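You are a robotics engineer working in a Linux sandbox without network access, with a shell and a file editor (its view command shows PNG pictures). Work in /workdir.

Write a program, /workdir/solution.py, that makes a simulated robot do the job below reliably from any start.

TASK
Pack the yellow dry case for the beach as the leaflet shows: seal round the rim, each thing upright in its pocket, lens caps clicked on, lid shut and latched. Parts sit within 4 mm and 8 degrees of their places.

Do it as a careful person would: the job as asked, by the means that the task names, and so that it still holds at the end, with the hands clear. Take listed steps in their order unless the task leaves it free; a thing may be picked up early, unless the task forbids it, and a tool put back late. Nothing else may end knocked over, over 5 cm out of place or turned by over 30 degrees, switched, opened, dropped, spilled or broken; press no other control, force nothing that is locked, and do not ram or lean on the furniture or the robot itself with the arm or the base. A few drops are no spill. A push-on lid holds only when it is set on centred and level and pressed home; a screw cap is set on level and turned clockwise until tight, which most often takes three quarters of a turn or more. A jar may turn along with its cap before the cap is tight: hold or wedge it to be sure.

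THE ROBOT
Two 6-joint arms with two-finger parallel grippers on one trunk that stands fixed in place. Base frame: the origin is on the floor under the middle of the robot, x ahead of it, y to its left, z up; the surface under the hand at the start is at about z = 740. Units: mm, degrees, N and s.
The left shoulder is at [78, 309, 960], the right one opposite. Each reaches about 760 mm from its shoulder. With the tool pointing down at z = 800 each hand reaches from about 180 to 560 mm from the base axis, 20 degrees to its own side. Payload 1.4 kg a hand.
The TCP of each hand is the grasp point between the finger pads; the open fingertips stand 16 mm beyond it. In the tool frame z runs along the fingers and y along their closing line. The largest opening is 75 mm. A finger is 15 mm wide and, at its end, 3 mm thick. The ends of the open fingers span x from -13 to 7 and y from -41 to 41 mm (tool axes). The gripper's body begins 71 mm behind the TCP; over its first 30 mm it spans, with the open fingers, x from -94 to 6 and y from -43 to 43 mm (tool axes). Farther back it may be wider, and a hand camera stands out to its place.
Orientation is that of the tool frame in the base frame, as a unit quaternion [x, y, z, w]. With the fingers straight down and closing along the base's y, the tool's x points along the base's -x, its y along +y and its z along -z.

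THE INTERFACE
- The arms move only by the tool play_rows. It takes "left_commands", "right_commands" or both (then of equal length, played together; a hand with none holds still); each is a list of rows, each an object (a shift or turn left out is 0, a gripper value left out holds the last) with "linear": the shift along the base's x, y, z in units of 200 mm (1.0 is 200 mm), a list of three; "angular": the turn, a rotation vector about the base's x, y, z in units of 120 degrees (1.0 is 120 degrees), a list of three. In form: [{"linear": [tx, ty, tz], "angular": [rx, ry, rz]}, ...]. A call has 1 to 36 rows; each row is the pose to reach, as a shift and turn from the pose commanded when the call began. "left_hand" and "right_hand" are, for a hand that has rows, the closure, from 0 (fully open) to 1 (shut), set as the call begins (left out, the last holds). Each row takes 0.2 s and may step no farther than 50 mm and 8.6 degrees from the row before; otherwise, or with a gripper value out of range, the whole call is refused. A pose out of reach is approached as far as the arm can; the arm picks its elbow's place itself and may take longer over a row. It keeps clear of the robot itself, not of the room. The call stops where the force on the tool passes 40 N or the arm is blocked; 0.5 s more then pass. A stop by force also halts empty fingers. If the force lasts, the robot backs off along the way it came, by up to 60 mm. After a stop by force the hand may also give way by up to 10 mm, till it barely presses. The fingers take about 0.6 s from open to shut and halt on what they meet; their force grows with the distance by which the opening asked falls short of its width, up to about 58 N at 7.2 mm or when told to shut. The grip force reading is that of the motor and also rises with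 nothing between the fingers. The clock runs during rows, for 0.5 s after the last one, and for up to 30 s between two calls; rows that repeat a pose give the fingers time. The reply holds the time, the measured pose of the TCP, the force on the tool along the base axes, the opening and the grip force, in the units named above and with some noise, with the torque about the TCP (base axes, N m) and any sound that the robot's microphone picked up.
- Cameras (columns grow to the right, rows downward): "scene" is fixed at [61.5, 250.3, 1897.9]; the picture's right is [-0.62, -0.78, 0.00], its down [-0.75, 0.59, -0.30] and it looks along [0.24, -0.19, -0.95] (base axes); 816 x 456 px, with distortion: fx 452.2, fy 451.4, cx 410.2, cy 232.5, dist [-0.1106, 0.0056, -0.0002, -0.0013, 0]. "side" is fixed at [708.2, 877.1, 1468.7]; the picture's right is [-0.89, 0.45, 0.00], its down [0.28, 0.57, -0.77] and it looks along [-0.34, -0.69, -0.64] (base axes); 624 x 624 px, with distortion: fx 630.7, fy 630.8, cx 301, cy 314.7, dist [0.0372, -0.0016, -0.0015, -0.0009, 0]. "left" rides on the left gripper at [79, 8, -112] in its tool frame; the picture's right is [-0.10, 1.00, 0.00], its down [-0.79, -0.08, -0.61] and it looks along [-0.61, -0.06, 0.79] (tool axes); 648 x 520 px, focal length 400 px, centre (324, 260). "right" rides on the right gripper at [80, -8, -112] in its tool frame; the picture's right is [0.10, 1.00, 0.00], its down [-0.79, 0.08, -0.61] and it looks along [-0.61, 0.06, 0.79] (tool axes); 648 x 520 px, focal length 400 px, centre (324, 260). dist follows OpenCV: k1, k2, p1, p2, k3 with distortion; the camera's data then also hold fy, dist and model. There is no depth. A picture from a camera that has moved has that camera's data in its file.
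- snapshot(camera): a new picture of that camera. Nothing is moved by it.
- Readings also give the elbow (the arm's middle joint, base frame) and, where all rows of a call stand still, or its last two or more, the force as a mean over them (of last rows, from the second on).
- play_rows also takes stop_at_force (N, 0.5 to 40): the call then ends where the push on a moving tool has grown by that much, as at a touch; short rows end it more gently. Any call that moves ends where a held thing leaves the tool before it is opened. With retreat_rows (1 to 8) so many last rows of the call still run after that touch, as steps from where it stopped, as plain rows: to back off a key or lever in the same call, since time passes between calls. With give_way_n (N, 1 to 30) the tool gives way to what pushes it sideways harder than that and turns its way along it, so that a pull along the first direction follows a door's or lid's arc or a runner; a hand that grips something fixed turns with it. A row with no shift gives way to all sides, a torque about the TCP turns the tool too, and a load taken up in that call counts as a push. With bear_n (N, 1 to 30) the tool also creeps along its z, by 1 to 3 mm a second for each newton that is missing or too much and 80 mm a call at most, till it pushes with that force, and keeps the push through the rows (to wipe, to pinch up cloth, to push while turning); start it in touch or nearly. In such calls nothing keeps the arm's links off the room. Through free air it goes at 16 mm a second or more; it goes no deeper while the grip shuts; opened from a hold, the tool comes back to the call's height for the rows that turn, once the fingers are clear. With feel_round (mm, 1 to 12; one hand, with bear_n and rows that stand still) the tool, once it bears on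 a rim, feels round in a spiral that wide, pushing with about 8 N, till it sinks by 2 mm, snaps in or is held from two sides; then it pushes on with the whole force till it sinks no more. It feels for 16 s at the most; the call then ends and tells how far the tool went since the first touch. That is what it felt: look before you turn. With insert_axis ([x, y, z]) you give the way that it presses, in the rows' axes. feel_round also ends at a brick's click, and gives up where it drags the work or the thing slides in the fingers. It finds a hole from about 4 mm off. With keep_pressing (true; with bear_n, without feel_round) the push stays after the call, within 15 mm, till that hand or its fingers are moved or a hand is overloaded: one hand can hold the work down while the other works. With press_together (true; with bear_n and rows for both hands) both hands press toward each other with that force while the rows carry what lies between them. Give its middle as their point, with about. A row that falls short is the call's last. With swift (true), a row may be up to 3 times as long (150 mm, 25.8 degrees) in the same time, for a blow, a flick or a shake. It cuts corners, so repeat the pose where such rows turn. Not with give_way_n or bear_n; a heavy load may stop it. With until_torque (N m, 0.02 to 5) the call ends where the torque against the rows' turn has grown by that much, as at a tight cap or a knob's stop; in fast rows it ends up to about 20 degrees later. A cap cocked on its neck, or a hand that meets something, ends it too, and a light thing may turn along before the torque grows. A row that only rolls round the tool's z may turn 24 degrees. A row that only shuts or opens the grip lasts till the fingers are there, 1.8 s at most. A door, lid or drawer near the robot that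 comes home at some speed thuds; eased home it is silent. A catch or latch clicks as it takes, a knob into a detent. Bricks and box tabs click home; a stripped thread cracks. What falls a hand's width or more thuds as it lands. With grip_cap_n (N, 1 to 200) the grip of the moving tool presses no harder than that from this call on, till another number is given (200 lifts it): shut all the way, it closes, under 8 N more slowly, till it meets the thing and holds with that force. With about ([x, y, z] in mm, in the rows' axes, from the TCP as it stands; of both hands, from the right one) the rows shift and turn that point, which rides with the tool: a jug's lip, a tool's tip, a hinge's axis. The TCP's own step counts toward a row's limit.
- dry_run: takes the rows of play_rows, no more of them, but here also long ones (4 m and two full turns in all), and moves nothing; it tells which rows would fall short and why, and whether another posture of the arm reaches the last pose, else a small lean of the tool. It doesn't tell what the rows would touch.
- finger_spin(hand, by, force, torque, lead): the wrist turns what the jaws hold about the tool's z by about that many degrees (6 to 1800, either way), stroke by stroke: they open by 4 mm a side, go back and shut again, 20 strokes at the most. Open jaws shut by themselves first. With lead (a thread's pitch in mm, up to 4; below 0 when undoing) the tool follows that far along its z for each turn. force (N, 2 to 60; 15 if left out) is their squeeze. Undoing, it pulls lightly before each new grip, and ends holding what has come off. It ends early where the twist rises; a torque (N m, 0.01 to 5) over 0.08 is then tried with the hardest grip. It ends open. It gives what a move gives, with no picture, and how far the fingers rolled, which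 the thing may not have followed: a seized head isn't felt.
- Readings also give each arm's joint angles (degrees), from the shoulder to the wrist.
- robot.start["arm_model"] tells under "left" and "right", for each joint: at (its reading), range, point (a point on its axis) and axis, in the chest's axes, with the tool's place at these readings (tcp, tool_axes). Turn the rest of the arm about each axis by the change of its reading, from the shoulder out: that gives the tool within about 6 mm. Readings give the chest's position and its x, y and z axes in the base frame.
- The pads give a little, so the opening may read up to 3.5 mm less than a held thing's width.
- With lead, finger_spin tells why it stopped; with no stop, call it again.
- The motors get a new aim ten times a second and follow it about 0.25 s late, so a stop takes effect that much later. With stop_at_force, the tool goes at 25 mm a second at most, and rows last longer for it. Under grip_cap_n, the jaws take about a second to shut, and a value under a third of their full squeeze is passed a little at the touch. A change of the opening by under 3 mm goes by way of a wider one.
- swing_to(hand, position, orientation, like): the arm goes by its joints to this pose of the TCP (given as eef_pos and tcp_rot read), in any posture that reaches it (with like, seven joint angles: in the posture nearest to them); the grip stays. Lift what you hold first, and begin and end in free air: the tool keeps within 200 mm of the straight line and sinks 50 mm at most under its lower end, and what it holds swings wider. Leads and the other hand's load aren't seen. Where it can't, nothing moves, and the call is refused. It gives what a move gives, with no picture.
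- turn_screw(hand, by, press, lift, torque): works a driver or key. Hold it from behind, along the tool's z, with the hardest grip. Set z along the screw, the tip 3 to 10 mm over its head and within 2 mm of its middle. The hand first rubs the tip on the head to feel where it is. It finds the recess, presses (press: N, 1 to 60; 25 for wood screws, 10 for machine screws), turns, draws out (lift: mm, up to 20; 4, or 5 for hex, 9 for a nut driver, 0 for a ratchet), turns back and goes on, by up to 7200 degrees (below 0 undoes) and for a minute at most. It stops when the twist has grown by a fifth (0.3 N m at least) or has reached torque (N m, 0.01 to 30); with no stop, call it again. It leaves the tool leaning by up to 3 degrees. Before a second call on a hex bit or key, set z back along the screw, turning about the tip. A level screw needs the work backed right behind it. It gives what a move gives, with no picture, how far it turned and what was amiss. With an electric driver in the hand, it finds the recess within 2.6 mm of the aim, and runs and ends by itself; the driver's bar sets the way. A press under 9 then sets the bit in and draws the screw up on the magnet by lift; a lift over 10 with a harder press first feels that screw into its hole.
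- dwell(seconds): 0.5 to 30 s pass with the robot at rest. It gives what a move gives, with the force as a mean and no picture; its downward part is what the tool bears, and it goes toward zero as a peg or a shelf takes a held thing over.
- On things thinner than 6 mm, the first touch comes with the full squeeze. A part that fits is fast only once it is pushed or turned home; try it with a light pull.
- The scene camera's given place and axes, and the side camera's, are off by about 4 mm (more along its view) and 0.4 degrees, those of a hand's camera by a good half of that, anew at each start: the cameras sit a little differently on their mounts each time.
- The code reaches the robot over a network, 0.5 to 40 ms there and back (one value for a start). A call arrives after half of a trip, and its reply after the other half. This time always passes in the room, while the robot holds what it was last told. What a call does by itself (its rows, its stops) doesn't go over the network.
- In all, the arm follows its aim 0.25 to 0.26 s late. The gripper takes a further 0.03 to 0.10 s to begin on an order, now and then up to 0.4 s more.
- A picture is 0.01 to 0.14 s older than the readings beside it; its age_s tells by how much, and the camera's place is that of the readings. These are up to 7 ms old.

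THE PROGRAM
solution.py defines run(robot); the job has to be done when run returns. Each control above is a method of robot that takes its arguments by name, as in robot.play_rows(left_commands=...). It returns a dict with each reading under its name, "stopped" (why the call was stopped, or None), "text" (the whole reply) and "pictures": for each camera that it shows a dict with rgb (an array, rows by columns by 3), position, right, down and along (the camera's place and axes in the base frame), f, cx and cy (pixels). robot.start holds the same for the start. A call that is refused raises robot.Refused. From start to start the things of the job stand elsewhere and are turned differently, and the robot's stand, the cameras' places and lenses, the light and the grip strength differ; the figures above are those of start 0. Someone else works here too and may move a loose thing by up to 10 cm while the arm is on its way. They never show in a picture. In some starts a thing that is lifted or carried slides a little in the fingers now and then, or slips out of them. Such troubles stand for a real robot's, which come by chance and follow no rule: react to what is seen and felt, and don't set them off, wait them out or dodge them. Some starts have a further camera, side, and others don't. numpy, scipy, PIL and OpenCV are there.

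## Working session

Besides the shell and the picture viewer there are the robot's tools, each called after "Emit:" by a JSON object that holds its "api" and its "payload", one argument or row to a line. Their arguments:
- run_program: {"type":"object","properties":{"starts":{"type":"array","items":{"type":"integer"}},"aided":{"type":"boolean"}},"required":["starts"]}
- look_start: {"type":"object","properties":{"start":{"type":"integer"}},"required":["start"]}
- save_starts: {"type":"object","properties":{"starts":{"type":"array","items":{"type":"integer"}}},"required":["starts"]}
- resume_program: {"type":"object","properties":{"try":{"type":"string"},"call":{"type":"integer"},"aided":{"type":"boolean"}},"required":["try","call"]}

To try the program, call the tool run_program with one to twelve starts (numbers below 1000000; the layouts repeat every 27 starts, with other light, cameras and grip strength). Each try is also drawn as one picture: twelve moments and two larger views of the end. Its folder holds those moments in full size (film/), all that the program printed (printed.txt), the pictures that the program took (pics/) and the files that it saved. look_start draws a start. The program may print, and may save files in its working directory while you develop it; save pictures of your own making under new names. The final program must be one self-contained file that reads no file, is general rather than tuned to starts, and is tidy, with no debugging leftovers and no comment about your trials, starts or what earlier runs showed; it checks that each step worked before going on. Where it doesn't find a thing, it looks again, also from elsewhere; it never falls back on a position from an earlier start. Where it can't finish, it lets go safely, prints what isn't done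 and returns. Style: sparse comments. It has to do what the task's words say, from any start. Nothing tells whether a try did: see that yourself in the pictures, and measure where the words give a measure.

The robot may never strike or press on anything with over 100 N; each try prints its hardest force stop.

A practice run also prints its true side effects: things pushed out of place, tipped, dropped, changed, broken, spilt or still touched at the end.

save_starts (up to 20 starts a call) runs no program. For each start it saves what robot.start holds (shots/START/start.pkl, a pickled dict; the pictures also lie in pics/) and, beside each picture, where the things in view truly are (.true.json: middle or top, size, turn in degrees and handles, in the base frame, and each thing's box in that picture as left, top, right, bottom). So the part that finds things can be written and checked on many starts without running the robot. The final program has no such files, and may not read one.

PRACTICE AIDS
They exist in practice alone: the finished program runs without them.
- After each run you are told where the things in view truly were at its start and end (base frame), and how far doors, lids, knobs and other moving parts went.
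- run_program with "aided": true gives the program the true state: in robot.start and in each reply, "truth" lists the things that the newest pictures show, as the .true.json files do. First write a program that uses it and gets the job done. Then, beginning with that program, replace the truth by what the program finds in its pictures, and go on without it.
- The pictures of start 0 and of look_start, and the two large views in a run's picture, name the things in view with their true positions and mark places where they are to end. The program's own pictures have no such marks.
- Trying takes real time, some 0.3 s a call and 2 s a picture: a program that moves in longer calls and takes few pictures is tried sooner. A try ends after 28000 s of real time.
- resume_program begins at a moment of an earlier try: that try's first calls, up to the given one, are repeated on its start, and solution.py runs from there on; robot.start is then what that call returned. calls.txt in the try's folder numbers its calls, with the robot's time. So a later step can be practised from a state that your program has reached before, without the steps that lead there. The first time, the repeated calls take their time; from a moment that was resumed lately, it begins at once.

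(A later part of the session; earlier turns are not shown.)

Emit:
{"api": "run_program", "payload": {
  "starts": [1000,1001,1002,1003,1004,1005,1006,1007,1008,1009,1010,1011],
  "aided": false
}}

```text
start 1000: the program ran to its end; ended at 1213 s after 600 calls; force stops 0; side effects: none; picture: runs/039_start1000/film.png
truly, at the start (base frame, mm): dry case middle [517.0, 50.0, 766.0], turned -90.0 degrees; wide lens middle [369.0, 388.0, 767.0], turned -86.0 degrees; macro lens middle [386.0, 308.0, 771.0], turned -125.0 degrees; spare phone middle [604.0, -253.0, 779.0], turned -87.0 degrees; camera card middle [552.0, -215.0, 762.0], turned -87.0 degrees; camera card middle [556.0, -295.0, 762.0], turned -87.0 degrees; orange power bank middle [533.0, -126.0, 769.0], turned -180.0 degrees; spare battery middle [395.0, -397.0, 766.0], turned 116.0 degrees; spare battery middle [341.0, -105.0, 766.0], turned 61.0 degrees; spare battery middle [736.0, -115.0, 766.0], turned -14.0 degrees; pocket card reader middle [342.0, -255.0, 763.0], turned -151.0 degrees; silica gel canister middle [479.0, -221.0, 763.0], turned 0.0 degrees; case seal middle [657.0, 388.0, 746.0], turned -159.0 degrees; large lens cap middle [422.0, 619.0, 746.0], turned -66.0 degrees; small lens cap middle [369.0, 222.0, 746.0], turned 103.0 degrees; left dry case latch middle [392.0, 118.0, 769.0], turned to 65.0 degrees (shut 0.0, open 65.0)
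truly, at the end (base frame, mm): dry case middle [518.0, 50.0, 766.0], turned -90.0 degrees; wide lens middle [557.0, 134.0, 779.0], turned -98.0 degrees; macro lens middle [477.0, 136.0, 783.0], turned 34.0 degrees; spare phone middle [574.0, 13.0, 785.0], turned -90.0 degrees; camera card middle [493.0, -48.0, 779.0], turned -90.0 degrees; camera card middle [463.0, -48.0, 779.0], turned -90.0 degrees; orange power bank middle [529.0, 34.0, 781.0], turned -90.0 degrees; spare battery middle [476.0, 48.0, 778.0], turned 90.0 degrees; spare battery middle [476.0, 78.0, 778.0], turned 90.0 degrees; spare battery middle [475.0, 20.0, 778.0], turned -89.0 degrees; pocket card reader middle [475.0, -11.0, 775.0], turned -89.0 degrees; silica gel canister middle [530.0, -47.0, 775.0], turned 30.0 degrees; case seal middle [519.0, 51.0, 782.0], turned 90.0 degrees; large lens cap middle [557.0, 134.0, 806.0], turned -142.0 degrees; small lens cap middle [477.0, 136.0, 814.0], turned -48.0 degrees; left dry case latch middle [414.0, 119.0, 787.0], turned to 0.0 degrees (shut 0.0, open 65.0)
truly, parts that move: left dry case latch turns from 0 (shut) to 65 (open) degrees: 65 at the start, -0 to 65 on the way, 0 at the end; right dry case latch turns from 0 (shut) to 65 (open) degrees: 65 at the start, 0 to 65 on the way, 0 at the end; dry case lid turns from 0 (shut) to 122 (open) degrees: 122 at the start, -0 to 122 on the way, -0 at the end
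The case is packed, shut and latched.

start 1001: the program ran to its end; ended at 1049 s after 510 calls; force stops 0; side effects: none; picture: runs/039_start1001/film.png
truly, at the start (base frame, mm): dry case middle [467.0, 100.0, 766.0], turned -90.0 degrees; wide lens middle [402.0, 665.0, 767.0], turned -75.0 degrees; macro lens middle [609.0, 536.0, 771.0], turned 83.0 degrees; spare phone middle [573.0, -228.0, 779.0], turned -94.0 degrees; camera card middle [526.0, -185.0, 762.0], turned -94.0 degrees; camera card middle [520.0, -265.0, 762.0], turned -94.0 degrees; orange power bank middle [390.0, -133.0, 769.0], turned -49.0 degrees; spare battery middle [358.0, -385.0, 766.0], turned 20.0 degrees; spare battery middle [644.0, -166.0, 766.0], turned 104.0 degrees; spare battery middle [345.0, -212.0, 766.0], turned -91.0 degrees; pocket card reader middle [529.0, -108.0, 763.0], turned -130.0 degrees; silica gel canister middle [308.0, -136.0, 763.0], turned 105.0 degrees; case seal middle [687.0, 349.0, 746.0], turned -1.0 degrees; large lens cap middle [442.0, 419.0, 746.0], turned -90.0 degrees; small lens cap middle [360.0, 558.0, 746.0], turned 71.0 degrees; right dry case latch middle [342.0, 32.0, 769.0], turned to 65.0 degrees (shut 0.0, open 65.0)
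truly, at the end (base frame, mm): dry case middle [468.0, 100.0, 766.0], turned -90.0 degrees; wide lens middle [508.0, 184.0, 779.0], turned 76.0 degrees; macro lens middle [428.0, 184.0, 783.0], turned -22.0 degrees; spare phone middle [524.0, 62.0, 785.0], turned -90.0 degrees; camera card middle [412.0, 2.0, 779.0], turned -90.0 degrees; camera card middle [444.0, 2.0, 779.0], turned -89.0 degrees; orange power bank middle [479.0, 84.0, 781.0], turned -90.0 degrees; spare battery middle [424.0, 97.0, 778.0], turned 90.0 degrees; spare battery middle [424.0, 69.0, 778.0], turned 91.0 degrees; spare battery middle [424.0, 127.0, 778.0], turned -90.0 degrees; pocket card reader middle [424.0, 39.0, 775.0], turned -90.0 degrees; silica gel canister middle [480.0, 3.0, 775.0], turned 31.0 degrees; case seal middle [469.0, 100.0, 782.0], turned -90.0 degrees; large lens cap middle [508.0, 184.0, 806.0], turned 45.0 degrees; small lens cap middle [428.0, 184.0, 814.0], turned 131.0 degrees; left dry case latch middle [363.0, 168.0, 787.0], turned to 0.0 degrees (shut 0.0, open 65.0)
truly, parts that move: right dry case latch turns from 0 (shut) to 65 (open) degrees: 65 at the start, 0 to 65 on the way, 0 at the end; left dry case latch turns from 0 (shut) to 65 (open) degrees: 65 at the start, 0 to 65 on the way, 0 at the end; dry case lid turns from 0 (shut) to 122 (open) degrees: 122 at the start, -0 to 122 on the way, -0 at the end
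The case is packed, shut and latched.

start 1002: the program ran to its end; ended at 1207 s after 552 calls; force stops 0; side effects: none; picture: runs/039_start1002/film.png
truly, at the start (base frame, mm): dry case middle [557.0, 212.0, 766.0], turned -44.0 degrees; wide lens middle [330.0, 779.0, 767.0], turned -23.0 degrees; macro lens middle [348.0, 440.0, 771.0], turned -178.0 degrees; spare phone middle [553.0, -142.0, 779.0], turned -109.0 degrees; camera card middle [519.0, -88.0, 762.0], turned -109.0 degrees; camera card middle [493.0, -164.0, 762.0], turned -109.0 degrees; orange power bank middle [395.0, -224.0, 769.0], turned 3.0 degrees; spare battery middle [407.0, -47.0, 766.0], turned 21.0 degrees; spare battery middle [342.0, -284.0, 766.0], turned -133.0 degrees; spare battery middle [547.0, -13.0, 766.0], turned 110.0 degrees; pocket card reader middle [283.0, 270.0, 763.0], turned -45.0 degrees; silica gel canister middle [404.0, -133.0, 763.0], turned -100.0 degrees; case seal middle [589.0, 637.0, 746.0], turned -52.0 degrees; large lens cap middle [342.0, 540.0, 746.0], turned -13.0 degrees; small lens cap middle [328.0, 356.0, 746.0], turned -47.0 degrees; left dry case latch middle [422.0, 169.0, 769.0], turned to 65.0 degrees (shut 0.0, open 65.0)
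truly, at the end (base frame, mm): dry case middle [557.0, 212.0, 766.0], turned -44.0 degrees; wide lens middle [525.0, 300.0, 779.0], turned 53.0 degrees; macro lens middle [468.0, 240.0, 783.0], turned 138.0 degrees; spare phone middle [623.0, 227.0, 785.0], turned -44.0 degrees; camera card middle [612.0, 126.0, 779.0], turned -44.0 degrees; camera card middle [589.0, 103.0, 779.0], turned -44.0 degrees; orange power bank middle [578.0, 209.0, 781.0], turned -44.0 degrees; spare battery middle [507.0, 200.0, 778.0], turned 136.0 degrees; spare battery middle [551.0, 160.0, 778.0], turned -44.0 degrees; spare battery middle [530.0, 179.0, 778.0], turned 136.0 degrees; pocket card reader middle [573.0, 139.0, 775.0], turned 136.0 degrees; silica gel canister middle [636.0, 152.0, 775.0], turned -24.0 degrees; case seal middle [558.0, 213.0, 782.0], turned -44.0 degrees; large lens cap middle [525.0, 300.0, 806.0], turned 124.0 degrees; small lens cap middle [468.0, 240.0, 814.0], turned -16.0 degrees; left dry case latch middle [436.0, 184.0, 787.0], turned to 0.0 degrees (shut 0.0, open 65.0)
truly, parts that move: left dry case latch turns from 0 (shut) to 65 (open) degrees: 65 at the start, 0 to 65 on the way, 0 at the end; dry case lid turns from 0 (shut) to 122 (open) degrees: 122 at the start, -0 to 122 on the way, -0 at the end; right dry case latch turns from 0 (shut) to 65 (open) degrees: 65 at the start, 0 to 65 on the way, 0 at the end
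The case is packed, shut and latched.

start 1003: the program ran to its end; ended at 976 s after 500 calls; force stops 0; side effects: none; picture: runs/039_start1003/film.png
truly, at the start (base frame, mm): dry case middle [493.0, 154.0, 766.0], turned -93.0 degrees; wide lens middle [343.0, 633.0, 767.0], turned 171.0 degrees; macro lens middle [316.0, 413.0, 771.0], turned 95.0 degrees; spare phone middle [562.0, -166.0, 779.0], turned -87.0 degrees; camera card middle [510.0, -129.0, 762.0], turned -87.0 degrees; camera card middle [514.0, -209.0, 762.0], turned -87.0 degrees; orange power bank middle [388.0, -56.0, 769.0], turned -76.0 degrees; spare battery middle [320.0, 23.0, 766.0], turned -143.0 degrees; spare battery middle [524.0, -27.0, 766.0], turned -124.0 degrees; spare battery middle [588.0, -32.0, 766.0], turned -139.0 degrees; pocket card reader middle [417.0, -216.0, 763.0], turned 128.0 degrees; silica gel canister middle [451.0, -108.0, 763.0], turned 151.0 degrees; case seal middle [694.0, 514.0, 746.0], turned 43.0 degrees; large lens cap middle [453.0, 550.0, 746.0], turned 46.0 degrees; small lens cap middle [398.0, 347.0, 746.0], turned -106.0 degrees; left dry case latch middle [370.0, 228.0, 769.0], turned to 65.0 degrees (shut 0.0, open 65.0)
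truly, at the end (base frame, mm): dry case middle [492.0, 155.0, 766.0], turned -93.0 degrees; wide lens middle [537.0, 237.0, 779.0], turned -87.0 degrees; macro lens middle [456.0, 241.0, 783.0], turned 2.0 degrees; spare phone middle [546.0, 115.0, 785.0], turned -93.0 degrees; camera card middle [464.0, 59.0, 779.0], turned -93.0 degrees; camera card middle [432.0, 61.0, 779.0], turned -93.0 degrees; orange power bank middle [503.0, 139.0, 781.0], turned -93.0 degrees; spare battery middle [450.0, 183.0, 778.0], turned -93.0 degrees; spare battery middle [450.0, 155.0, 778.0], turned -93.0 degrees; spare battery middle [448.0, 127.0, 778.0], turned -93.0 degrees; pocket card reader middle [447.0, 95.0, 775.0], turned 87.0 degrees; silica gel canister middle [500.0, 56.0, 775.0], turned 133.0 degrees; case seal middle [493.0, 154.0, 782.0], turned 87.0 degrees; large lens cap middle [537.0, 237.0, 806.0], turned 13.0 degrees; small lens cap middle [456.0, 241.0, 814.0], turned -154.0 degrees; left dry case latch middle [391.0, 228.0, 787.0], turned to 0.0 degrees (shut 0.0, open 65.0)
truly, parts that move: left dry case latch turns from 0 (shut) to 65 (open) degrees: 65 at the start, 0 to 65 on the way, 0 at the end; right dry case latch turns from 0 (shut) to 65 (open) degrees: 65 at the start, 0 to 65 on the way, 0 at the end; dry case lid turns from 0 (shut) to 122 (open) degrees: 122 at the start, -0 to 122 on the way, -0 at the end
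The case is packed, shut and latched.

start 1004: the program ran to its end; ended at 1020 s after 497 calls; force stops 0; side effects: none; picture: runs/039_start1004/film.png
truly, at the start (base frame, mm): dry case middle [468.0, 100.0, 766.0], turned -90.0 degrees; wide lens middle [309.0, 238.0, 767.0], turned 27.0 degrees; macro lens middle [340.0, 532.0, 771.0], turned 90.0 degrees; spare phone middle [601.0, -167.0, 779.0], turned -111.0 degrees; camera card middle [568.0, -112.0, 762.0], turned -111.0 degrees; camera card middle [540.0, -187.0, 762.0], turned -111.0 degrees; orange power bank middle [475.0, -132.0, 769.0], turned -83.0 degrees; spare battery middle [336.0, -274.0, 766.0], turned -139.0 degrees; spare battery middle [285.0, 158.0, 766.0], turned 92.0 degrees; spare battery middle [526.0, -341.0, 766.0], turned -147.0 degrees; pocket card reader middle [298.0, -180.0, 763.0], turned 179.0 degrees; silica gel canister middle [438.0, -273.0, 763.0], turned -104.0 degrees; case seal middle [571.0, 443.0, 746.0], turned 33.0 degrees; large lens cap middle [307.0, 633.0, 746.0], turned 161.0 degrees; small lens cap middle [302.0, -2.0, 746.0], turned -17.0 degrees; left dry case latch middle [342.0, 168.0, 769.0], turned to 65.0 degrees (shut 0.0, open 65.0)
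truly, at the end (base frame, mm): dry case middle [467.0, 100.0, 766.0], turned -90.0 degrees; wide lens middle [507.0, 184.0, 779.0], turned -63.0 degrees; macro lens middle [426.0, 185.0, 783.0], turned 0.0 degrees; spare phone middle [523.0, 62.0, 785.0], turned -91.0 degrees; camera card middle [411.0, 2.0, 779.0], turned -90.0 degrees; camera card middle [442.0, 3.0, 779.0], turned -90.0 degrees; orange power bank middle [480.0, 85.0, 781.0], turned -90.0 degrees; spare battery middle [423.0, 99.0, 778.0], turned -90.0 degrees; spare battery middle [423.0, 127.0, 778.0], turned 89.0 degrees; spare battery middle [423.0, 69.0, 778.0], turned -90.0 degrees; pocket card reader middle [423.0, 38.0, 775.0], turned 90.0 degrees; silica gel canister middle [478.0, 3.0, 775.0], turned 150.0 degrees; case seal middle [468.0, 101.0, 782.0], turned 90.0 degrees; large lens cap middle [507.0, 184.0, 806.0], turned -108.0 degrees; small lens cap middle [426.0, 185.0, 814.0], turned -62.0 degrees; left dry case latch middle [363.0, 169.0, 787.0], turned to 0.0 degrees (shut 0.0, open 65.0)
truly, parts that move: left dry case latch turns from 0 (shut) to 65 (open) degrees: 65 at the start, 0 to 65 on the way, 0 at the end; right dry case latch turns from 0 (shut) to 65 (open) degrees: 65 at the start, 0 to 65 on the way, 0 at the end; dry case lid turns from 0 (shut) to 122 (open) degrees: 122 at the start, -0 to 122 on the way, -0 at the end
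The case is packed, shut and latched.

start 1005: the program ran to its end; ended at 1796 s after 772 calls; force stops 0; side effects: none; picture: runs/039_start1005/film.png
truly, at the start (base frame, mm): dry case middle [442.0, 109.0, 766.0], turned -94.0 degrees; wide lens middle [267.0, 645.0, 767.0], turned 23.0 degrees; macro lens middle [297.0, 331.0, 771.0], turned 109.0 degrees; spare phone middle [547.0, -208.0, 779.0], turned -65.0 degrees; camera card middle [484.0, -193.0, 762.0], turned -65.0 degrees; camera card middle [518.0, -266.0, 762.0], turned -65.0 degrees; orange power bank middle [247.0, 27.0, 769.0], turned -67.0 degrees; spare battery middle [299.0, -119.0, 766.0], turned -174.0 degrees; spare battery middle [241.0, -236.0, 766.0], turned -15.0 degrees; spare battery middle [361.0, -80.0, 766.0], turned 55.0 degrees; pocket card reader middle [457.0, -369.0, 763.0], turned 14.0 degrees; silica gel canister middle [335.0, -327.0, 763.0], turned -103.0 degrees; case seal middle [589.0, 412.0, 746.0], turned -17.0 degrees; large lens cap middle [296.0, 452.0, 746.0], turned 124.0 degrees; small lens cap middle [236.0, 248.0, 746.0], turned -74.0 degrees; left dry case latch middle [321.0, 185.0, 769.0], turned to 65.0 degrees (shut 0.0, open 65.0)
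truly, at the end (base frame, mm): dry case middle [442.0, 109.0, 766.0], turned -94.0 degrees; wide lens middle [487.0, 189.0, 779.0], turned -56.0 degrees; macro lens middle [407.0, 196.0, 783.0], turned 16.0 degrees; spare phone middle [494.0, 66.0, 785.0], turned -94.0 degrees; camera card middle [413.0, 13.0, 779.0], turned -94.0 degrees; camera card middle [379.0, 14.0, 779.0], turned -94.0 degrees; orange power bank middle [453.0, 93.0, 781.0], turned -94.0 degrees; spare battery middle [400.0, 140.0, 778.0], turned -94.0 degrees; spare battery middle [287.0, -199.0, 749.0], turned 2.0 degrees; spare battery middle [397.0, 82.0, 778.0], turned -94.0 degrees; pocket card reader middle [394.0, 50.0, 775.0], turned 86.0 degrees; silica gel canister middle [448.0, 10.0, 775.0], turned 44.0 degrees; case seal middle [443.0, 109.0, 782.0], turned -94.0 degrees; large lens cap middle [487.0, 189.0, 806.0], turned -120.0 degrees; small lens cap middle [407.0, 196.0, 814.0], turned 27.0 degrees; left dry case latch middle [342.0, 184.0, 787.0], turned to 0.0 degrees (shut 0.0, open 65.0)
truly, parts that move: left dry case latch turns from 0 (shut) to 65 (open) degrees: 65 at the start, 0 to 65 on the way, 0 at the end; dry case lid turns from 0 (shut) to 122 (open) degrees: 122 at the start, -0 to 122 on the way, -0 at the end; right dry case latch turns from 0 (shut) to 65 (open) degrees: 65 at the start, -0 to 65 on the way, 0 at the end
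The case is packed, shut and latched.

start 1006: the program ran to its end; ended at 1170 s after 547 calls; force stops 0; side effects: none; picture: runs/039_start1006/film.png
truly, at the start (base frame, mm): dry case middle [520.0, 103.0, 766.0], turned -104.0 degrees; wide lens middle [321.0, 609.0, 767.0], turned 27.0 degrees; macro lens middle [332.0, 335.0, 771.0], turned 11.0 degrees; spare phone middle [546.0, -272.0, 779.0], turned -105.0 degrees; camera card middle [508.0, -220.0, 762.0], turned -105.0 degrees; camera card middle [487.0, -298.0, 762.0], turned -105.0 degrees; orange power bank middle [363.0, -104.0, 769.0], turned -21.0 degrees; spare battery middle [375.0, -304.0, 766.0], turned 54.0 degrees; spare battery middle [327.0, -406.0, 766.0], turned 107.0 degrees; spare battery middle [640.0, -134.0, 766.0], turned 0.0 degrees; pocket card reader middle [492.0, -95.0, 763.0], turned 59.0 degrees; silica gel canister middle [373.0, -185.0, 763.0], turned -21.0 degrees; case seal middle [640.0, 503.0, 746.0], turned -30.0 degrees; large lens cap middle [408.0, 519.0, 746.0], turned -91.0 degrees; small lens cap middle [298.0, 190.0, 746.0], turned 167.0 degrees; right dry case latch middle [382.0, 68.0, 769.0], turned to 65.0 degrees (shut 0.0, open 65.0)
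truly, at the end (base frame, mm): dry case middle [521.0, 103.0, 766.0], turned -104.0 degrees; wide lens middle [580.0, 176.0, 779.0], turned 14.0 degrees; macro lens middle [501.0, 195.0, 783.0], turned -93.0 degrees; spare phone middle [565.0, 52.0, 785.0], turned -104.0 degrees; camera card middle [475.0, 14.0, 779.0], turned -104.0 degrees; camera card middle [443.0, 21.0, 779.0], turned -104.0 degrees; orange power bank middle [528.0, 85.0, 781.0], turned 76.0 degrees; spare battery middle [471.0, 84.0, 778.0], turned 76.0 degrees; spare battery middle [478.0, 113.0, 778.0], turned -104.0 degrees; spare battery middle [484.0, 140.0, 778.0], turned 75.0 degrees; pocket card reader middle [463.0, 54.0, 775.0], turned 76.0 degrees; silica gel canister middle [508.0, 6.0, 775.0], turned 10.0 degrees; case seal middle [522.0, 104.0, 782.0], turned -104.0 degrees; large lens cap middle [580.0, 176.0, 806.0], turned -91.0 degrees; small lens cap middle [501.0, 195.0, 814.0], turned -163.0 degrees; left dry case latch middle [436.0, 195.0, 787.0], turned to 0.0 degrees (shut 0.0, open 65.0)
truly, parts that move: right dry case latch turns from 0 (shut) to 65 (open) degrees: 65 at the start, -0 to 65 on the way, 0 at the end; left dry case latch turns from 0 (shut) to 65 (open) degrees: 65 at the start, -0 to 65 on the way, 0 at the end; dry case lid turns from 0 (shut) to 122 (open) degrees: 122 at the start, -0 to 122 on the way, -0 at the end
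The case is packed, shut and latched.

start 1007: the program ran to its end; ended at 1025 s after 501 calls; force stops 0; side effects: none; picture: runs/039_start1007/film.png
truly, at the start (base frame, mm): dry case middle [435.0, 107.0, 766.0], turned -90.0 degrees; wide lens middle [249.0, 626.0, 767.0], turned 145.0 degrees; macro lens middle [273.0, 244.0, 771.0], turned -6.0 degrees; spare phone middle [514.0, -232.0, 779.0], turned -93.0 degrees; camera card middle [466.0, -189.0, 762.0], turned -93.0 degrees; camera card middle [462.0, -269.0, 762.0], turned -93.0 degrees; orange power bank middle [315.0, -202.0, 769.0], turned -151.0 degrees; spare battery middle [590.0, -90.0, 766.0], turned 41.0 degrees; spare battery middle [295.0, 4.0, 766.0], turned 15.0 degrees; spare battery middle [307.0, -74.0, 766.0], turned 20.0 degrees; pocket card reader middle [429.0, -348.0, 763.0], turned -82.0 degrees; silica gel canister middle [407.0, -250.0, 763.0], turned 173.0 degrees; case seal middle [484.0, 395.0, 746.0], turned 0.0 degrees; large lens cap middle [269.0, 470.0, 746.0], turned -100.0 degrees; small lens cap middle [430.0, 564.0, 746.0], turned 42.0 degrees; left dry case latch middle [309.0, 175.0, 769.0], turned to 65.0 degrees (shut 0.0, open 65.0)
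truly, at the end (base frame, mm): dry case middle [435.0, 107.0, 766.0], turned -90.0 degrees; wide lens middle [475.0, 191.0, 779.0], turned 71.0 degrees; macro lens middle [394.0, 192.0, 783.0], turned -96.0 degrees; spare phone middle [490.0, 68.0, 785.0], turned -90.0 degrees; camera card middle [381.0, 8.0, 779.0], turned -90.0 degrees; camera card middle [412.0, 8.0, 779.0], turned -89.0 degrees; orange power bank middle [447.0, 90.0, 781.0], turned -90.0 degrees; spare battery middle [391.0, 76.0, 778.0], turned 90.0 degrees; spare battery middle [392.0, 134.0, 778.0], turned 90.0 degrees; spare battery middle [393.0, 105.0, 778.0], turned -90.0 degrees; pocket card reader middle [391.0, 45.0, 775.0], turned -90.0 degrees; silica gel canister middle [448.0, 9.0, 775.0], turned 98.0 degrees; case seal middle [436.0, 107.0, 782.0], turned -90.0 degrees; large lens cap middle [475.0, 191.0, 806.0], turned -70.0 degrees; small lens cap middle [394.0, 192.0, 814.0], turned -93.0 degrees; left dry case latch middle [331.0, 174.0, 787.0], turned to 0.0 degrees (shut 0.0, open 65.0)
truly, parts that move: left dry case latch turns from 0 (shut) to 65 (open) degrees: 65 at the start, 0 to 65 on the way, 0 at the end; right dry case latch turns from 0 (shut) to 65 (open) degrees: 65 at the start, -0 to 65 on the way, 0 at the end; dry case lid turns from 0 (shut) to 122 (open) degrees: 122 at the start, -0 to 122 on the way, -0 at the end
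The case is packed, shut and latched.

start 1008: the program ran to its end; ended at 1232 s after 586 calls; force stops 0; side effects: none; picture: runs/039_start1008/film.png
truly, at the start (base frame, mm): dry case middle [542.0, 171.0, 766.0], turned -81.0 degrees; wide lens middle [403.0, 689.0, 767.0], turned -151.0 degrees; macro lens middle [436.0, 392.0, 771.0], turned 102.0 degrees; spare phone middle [627.0, -77.0, 779.0], turned -63.0 degrees; camera card middle [564.0, -64.0, 762.0], turned -63.0 degrees; camera card middle [600.0, -135.0, 762.0], turned -63.0 degrees; orange power bank middle [439.0, -319.0, 769.0], turned 124.0 degrees; spare battery middle [375.0, 24.0, 766.0], turned 110.0 degrees; spare battery middle [383.0, -210.0, 766.0], turned 22.0 degrees; spare battery middle [516.0, -226.0, 766.0], turned 168.0 degrees; pocket card reader middle [375.0, -145.0, 763.0], turned 124.0 degrees; silica gel canister middle [424.0, -35.0, 763.0], turned -55.0 degrees; case seal middle [693.0, 557.0, 746.0], turned -73.0 degrees; large lens cap middle [478.0, 490.0, 746.0], turned -127.0 degrees; small lens cap middle [391.0, 530.0, 746.0], turned 160.0 degrees; right dry case latch middle [429.0, 86.0, 769.0], turned to 65.0 degrees (shut 0.0, open 65.0)
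truly, at the end (base frame, mm): dry case middle [542.0, 172.0, 766.0], turned -82.0 degrees; wide lens middle [571.0, 261.0, 779.0], turned 158.0 degrees; macro lens middle [490.0, 250.0, 783.0], turned 19.0 degrees; spare phone middle [603.0, 143.0, 785.0], turned -82.0 degrees; camera card middle [533.0, 71.0, 779.0], turned -82.0 degrees; camera card middle [500.0, 67.0, 779.0], turned -82.0 degrees; orange power bank middle [556.0, 158.0, 781.0], turned 98.0 degrees; spare battery middle [496.0, 192.0, 778.0], turned 97.0 degrees; spare battery middle [504.0, 136.0, 778.0], turned -82.0 degrees; spare battery middle [501.0, 164.0, 778.0], turned 98.0 degrees; pocket card reader middle [507.0, 105.0, 775.0], turned 98.0 degrees; silica gel canister middle [569.0, 76.0, 775.0], turned -77.0 degrees; case seal middle [543.0, 173.0, 782.0], turned -82.0 degrees; large lens cap middle [571.0, 261.0, 806.0], turned -145.0 degrees; small lens cap middle [490.0, 250.0, 814.0], turned -131.0 degrees; left dry case latch middle [429.0, 224.0, 787.0], turned to 0.0 degrees (shut 0.0, open 65.0)
truly, parts that move: right dry case latch turns from 0 (shut) to 65 (open) degrees: 65 at the start, 0 to 65 on the way, 0 at the end; left dry case latch turns from 0 (shut) to 65 (open) degrees: 65 at the start, 0 to 65 on the way, 0 at the end; dry case lid turns from 0 (shut) to 122 (open) degrees: 122 at the start, -0 to 122 on the way, -0 at the end
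The case is packed, shut and latched.

start 1009: the program ran to its end; ended at 1247 s after 611 calls; force stops 0; side effects: none; picture: runs/039_start1009/film.png
truly, at the start (base frame, mm): dry case middle [517.0, 3.0, 766.0], turned -85.0 degrees; wide lens middle [443.0, 529.0, 767.0], turned 8.0 degrees; macro lens middle [306.0, 365.0, 771.0], turned 155.0 degrees; spare phone middle [580.0, -344.0, 779.0], turned -82.0 degrees; camera card middle [525.0, -311.0, 762.0], turned -82.0 degrees; camera card middle [536.0, -390.0, 762.0], turned -82.0 degrees; orange power bank middle [336.0, -378.0, 769.0], turned -161.0 degrees; spare battery middle [355.0, -173.0, 766.0], turned 169.0 degrees; spare battery middle [404.0, -278.0, 766.0], turned 63.0 degrees; spare battery middle [408.0, -216.0, 766.0], turned -51.0 degrees; pocket card reader middle [458.0, -230.0, 763.0], turned -127.0 degrees; silica gel canister middle [352.0, -236.0, 763.0], turned -105.0 degrees; case seal middle [693.0, 285.0, 746.0], turned -176.0 degrees; large lens cap middle [341.0, 13.0, 746.0], turned -95.0 degrees; small lens cap middle [412.0, 243.0, 746.0], turned 2.0 degrees; left dry case latch middle [386.0, 60.0, 769.0], turned to 65.0 degrees (shut 0.0, open 65.0)
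truly, at the end (base frame, mm): dry case middle [517.0, 3.0, 766.0], turned -85.0 degrees; wide lens middle [549.0, 91.0, 779.0], turned -17.0 degrees; macro lens middle [469.0, 83.0, 783.0], turned -139.0 degrees; spare phone middle [575.0, -29.0, 785.0], turned -85.0 degrees; camera card middle [501.0, -96.0, 779.0], turned -85.0 degrees; camera card middle [469.0, -98.0, 779.0], turned -85.0 degrees; orange power bank middle [529.0, -11.0, 781.0], turned 95.0 degrees; spare battery middle [472.0, 26.0, 778.0], turned 95.0 degrees; spare battery middle [474.0, -2.0, 778.0], turned 95.0 degrees; spare battery middle [477.0, -32.0, 778.0], turned -85.0 degrees; pocket card reader middle [478.0, -62.0, 775.0], turned -85.0 degrees; silica gel canister middle [537.0, -94.0, 775.0], turned -157.0 degrees; case seal middle [517.0, 4.0, 782.0], turned 95.0 degrees; large lens cap middle [549.0, 91.0, 806.0], turned -96.0 degrees; small lens cap middle [469.0, 83.0, 814.0], turned 67.0 degrees; left dry case latch middle [407.0, 62.0, 787.0], turned to 0.0 degrees (shut 0.0, open 65.0)
truly, parts that move: left dry case latch turns from 0 (shut) to 65 (open) degrees: 65 at the start, 0 to 65 on the way, 0 at the end; dry case lid turns from 0 (shut) to 122 (open) degrees: 122 at the start, -0 to 122 on the way, -0 at the end; right dry case latch turns from 0 (shut) to 65 (open) degrees: 65 at the start, 0 to 65 on the way, 0 at the end
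The case is packed, shut and latched.

start 1010: the program ran to its end; ended at 1301 s after 577 calls; force stops 0; side effects: none; picture: runs/039_start1010/film.png
truly, at the start (base frame, mm): dry case middle [405.0, 26.0, 766.0], turned -9.0 degrees; wide lens middle [273.0, 536.0, 767.0], turned 113.0 degrees; macro lens middle [269.0, 320.0, 771.0], turned 26.0 degrees; spare phone middle [517.0, -264.0, 779.0], turned -92.0 degrees; camera card middle [469.0, -222.0, 762.0], turned -92.0 degrees; camera card middle [465.0, -302.0, 762.0], turned -92.0 degrees; orange power bank middle [324.0, -407.0, 769.0], turned -39.0 degrees; spare battery middle [354.0, -177.0, 766.0], turned 102.0 degrees; spare battery middle [299.0, -262.0, 766.0], turned 65.0 degrees; spare battery middle [259.0, -313.0, 766.0], turned -51.0 degrees; pocket card reader middle [361.0, -249.0, 763.0], turned 171.0 degrees; silica gel canister middle [577.0, -346.0, 763.0], turned -134.0 degrees; case seal middle [513.0, 393.0, 746.0], turned 32.0 degrees; large lens cap middle [281.0, 396.0, 746.0], turned -97.0 degrees; small lens cap middle [250.0, 240.0, 746.0], turned 83.0 degrees; left dry case latch middle [319.0, -87.0, 769.0], turned to 65.0 degrees (shut 0.0, open 65.0)
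truly, at the end (base frame, mm): dry case middle [405.0, 26.0, 766.0], turned -9.0 degrees; wide lens middle [328.0, 78.0, 779.0], turned 134.0 degrees; macro lens middle [315.0, -1.0, 783.0], turned -14.0 degrees; spare phone middle [451.0, 76.0, 785.0], turned -9.0 degrees; camera card middle [493.0, -43.0, 779.0], turned -10.0 degrees; camera card middle [499.0, -11.0, 779.0], turned -8.0 degrees; orange power bank middle [422.0, 35.0, 781.0], turned -9.0 degrees; spare battery middle [429.0, -22.0, 778.0], turned -9.0 degrees; spare battery middle [373.0, -13.0, 778.0], turned 171.0 degrees; spare battery middle [401.0, -17.0, 778.0], turned -9.0 degrees; pocket card reader middle [460.0, -26.0, 775.0], turned 171.0 degrees; silica gel canister middle [504.0, 23.0, 775.0], turned -98.0 degrees; case seal middle [405.0, 28.0, 782.0], turned -9.0 degrees; large lens cap middle [328.0, 78.0, 806.0], turned 104.0 degrees; small lens cap middle [315.0, -1.0, 814.0], turned 44.0 degrees; left dry case latch middle [322.0, -66.0, 787.0], turned to 0.0 degrees (shut 0.0, open 65.0)
truly, parts that move: left dry case latch turns from 0 (shut) to 65 (open) degrees: 65 at the start, -0 to 65 on the way, 0 at the end; dry case lid turns from 0 (shut) to 122 (open) degrees: 122 at the start, -0 to 122 on the way, -0 at the end; right dry case latch turns from 0 (shut) to 65 (open) degrees: 65 at the start, -0 to 65 on the way, 0 at the end
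The case is packed, shut and latched.

start 1011: the program ran to its end; ended at 1324 s after 641 calls; force stops 0; side effects: none; picture: runs/039_start1011/film.png
truly, at the start (base frame, mm): dry case middle [510.0, 104.0, 766.0], turned -90.0 degrees; wide lens middle [456.0, 539.0, 767.0], turned 27.0 degrees; macro lens middle [426.0, 388.0, 771.0], turned -23.0 degrees; spare phone middle [665.0, -142.0, 779.0], turned -86.0 degrees; camera card middle [612.0, -105.0, 762.0], turned -86.0 degrees; camera card middle [618.0, -185.0, 762.0], turned -86.0 degrees; orange power bank middle [542.0, -336.0, 769.0], turned -23.0 degrees; spare battery middle [352.0, 126.0, 766.0], turned 68.0 degrees; spare battery middle [535.0, -160.0, 766.0], turned -38.0 degrees; spare battery middle [483.0, -99.0, 766.0], turned -60.0 degrees; pocket card reader middle [379.0, -122.0, 763.0], turned -91.0 degrees; silica gel canister middle [403.0, -313.0, 763.0], turned 32.0 degrees; case seal middle [678.0, 436.0, 746.0], turned -109.0 degrees; large lens cap middle [346.0, 298.0, 746.0], turned 160.0 degrees; small lens cap middle [432.0, 310.0, 746.0], turned 69.0 degrees; right dry case latch middle [384.0, 37.0, 769.0], turned to 65.0 degrees (shut 0.0, open 65.0)
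truly, at the end (base frame, mm): dry case middle [510.0, 105.0, 766.0], turned -90.0 degrees; wide lens middle [551.0, 188.0, 779.0], turned 147.0 degrees; macro lens middle [470.0, 188.0, 783.0], turned -115.0 degrees; spare phone middle [565.0, 67.0, 785.0], turned -90.0 degrees; camera card middle [452.0, 8.0, 779.0], turned -90.0 degrees; camera card middle [487.0, 6.0, 779.0], turned -90.0 degrees; orange power bank middle [522.0, 89.0, 781.0], turned 90.0 degrees; spare battery middle [467.0, 132.0, 778.0], turned 89.0 degrees; spare battery middle [466.0, 74.0, 778.0], turned 90.0 degrees; spare battery middle [465.0, 103.0, 778.0], turned -91.0 degrees; pocket card reader middle [465.0, 43.0, 775.0], turned -90.0 degrees; silica gel canister middle [521.0, 7.0, 775.0], turned 61.0 degrees; case seal middle [510.0, 104.0, 782.0], turned -90.0 degrees; large lens cap middle [551.0, 188.0, 806.0], turned -82.0 degrees; small lens cap middle [470.0, 188.0, 814.0], turned -112.0 degrees; left dry case latch middle [406.0, 174.0, 787.0], turned to 0.0 degrees (shut 0.0, open 65.0)
truly, parts that move: right dry case latch turns from 0 (shut) to 65 (open) degrees: 65 at the start, 0 to 65 on the way, 0 at the end; left dry case latch turns from 0 (shut) to 65 (open) degrees: 65 at the start, 0 to 65 on the way, 0 at the end; dry case lid turns from 0 (shut) to 122 (open) degrees: 122 at the start, -0 to 122 on the way, -0 at the end
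The case is packed, shut and latched.
```

```bash
cd /workdir && ls runs/039_start1005 && ls runs/039_start1005/pics | wc -l && head -5 runs/039_start1005/calls.txt && grep -n -i "thud\|left the\|leaves\|stopped\|slip" runs/039_start1005/calls.txt | head -30; cat dev/rec.py
```

```text
calls.txt
film
film.png
pics
printed.txt
solution.py
376
1 3.2 s play_rows
2 6.2 s play_rows
3 6.2 s snapshot
4 18.6 s play_rows
5 26.5 s play_rows


import pickle as _pk, time as _tm, traceback as _tb, sys as _sys, copy as _cp
np.set_printoptions(precision=1,suppress=True,linewidth=250)
_NM={'wide lens':'wide lens','macro lens':'macro lens','large lens cap':'large cap','small lens cap':'small cap','orange power bank':'power bank','spare phone':'phone','spare battery':'battery','silica gel canister':'canister','pocket card reader':'card reader','camera card':'card','case seal':'seal','dry case':'case','slotted block':'stand'}
def _tT(t): return flat(*t['centre'][:2],t['yaw'],t['foot_top_z'][0])
LIMIT=2400
class Rec:
    """records calls"""
    def __init__(s,robot):
        s._r=robot; s.start=robot.start; s.Refused=robot.Refused; s.log=[]; s.t0=_tm.time(); s.n=0; s.out=open('o.txt','w')
    def __getattr__(s,name):
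        def f(**k):
            s.n+=1
            if _tm.time()-s.t0>LIMIT: raise RuntimeError('dev time limit')
            try: r=getattr(s._r,name)(**k)
            except s.Refused as e: s.log.append(dict(n=s.n,call=name,args=k,refused=str(e))); print(s.n,'REFUSED',e,file=s.out); raise
            s.log.append(dict(n=s.n,call=name,args=k,reply={a:(b if a!='pictures' else {c:{x:y for x,y in p.items() if x!='rgb'} for c,p in b.items()}) for a,b in r.items()}))
            ex=[x for x in r['text'].split('\n') if not x.startswith(('left_','right_','chest','t:','taken','stops so far','head pan')) and 'joints allow' not in x]
            if ex and name!='snapshot': print(s.n,'TEXT',' | '.join(ex)[:260],file=s.out,flush=True)
            return r
        return f
def NOTE(tag,fit=None,world=None,**k):
    e=dict(n=REC.n,tag=tag,**k);s=' '.join(f'{a}={str(b).replace("np.float64","")}' for a,b in k.items())
    if fit:
        s+=f' q={fit.quality:.2f}/{fit.count}';e['T']=fit.sources[0][1]@fit.T;e['eye']=fit.sources[0][0].T
        e['marks']=[(x.uv.astype(np.float32),*np.float32(x.measure(3))) for x in fit.sights(fit.step)]
    if world:
        w=_cp.copy(world);w.robot=w.scene=w.state=None
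        e['world']=_cp.deepcopy(dict(vars(w),arms=[{a:b for a,b in vars(x).items() if a not in('robot','state')} for x in w.arms],loose=[(t.name,t.T) for t in w.loose]))
    REC.log.append(e);print(REC.n,tag,' '.join(s.split()).replace('[ ','['),file=REC.out,flush=True)
def restore(robot,d):
    w=World(robot)
    for k,v in d.items():
        if k not in('robot','scene','state','arms','loose'): setattr(w,k,v)
    for a,x in zip(w.arms,d['arms']): vars(a).update(x)
    w.loose=[Thing(*t) for t in d['loose']]
    return w
_run=globals().get('run')
def run(robot):
    global REC
    REC=Rec(robot); t=_tm.process_time()
    try: globals().get('main',_run)(REC)
    except Exception: _tb.print_exc(limit=-4,file=_sys.stdout);_tb.print_exc(limit=-4,file=REC.out)
    finally: print(REC.n,'cpu',round(_tm.process_time()-t),file=REC.out,flush=True);_pk.dump(dict(start=robot.start,log=REC.log),open('log.pkl','wb'))
def _sb(s,why): Exception.__init__(s,why); NOTE("SETBACK",why=why)
Setback.__init__=_sb
```

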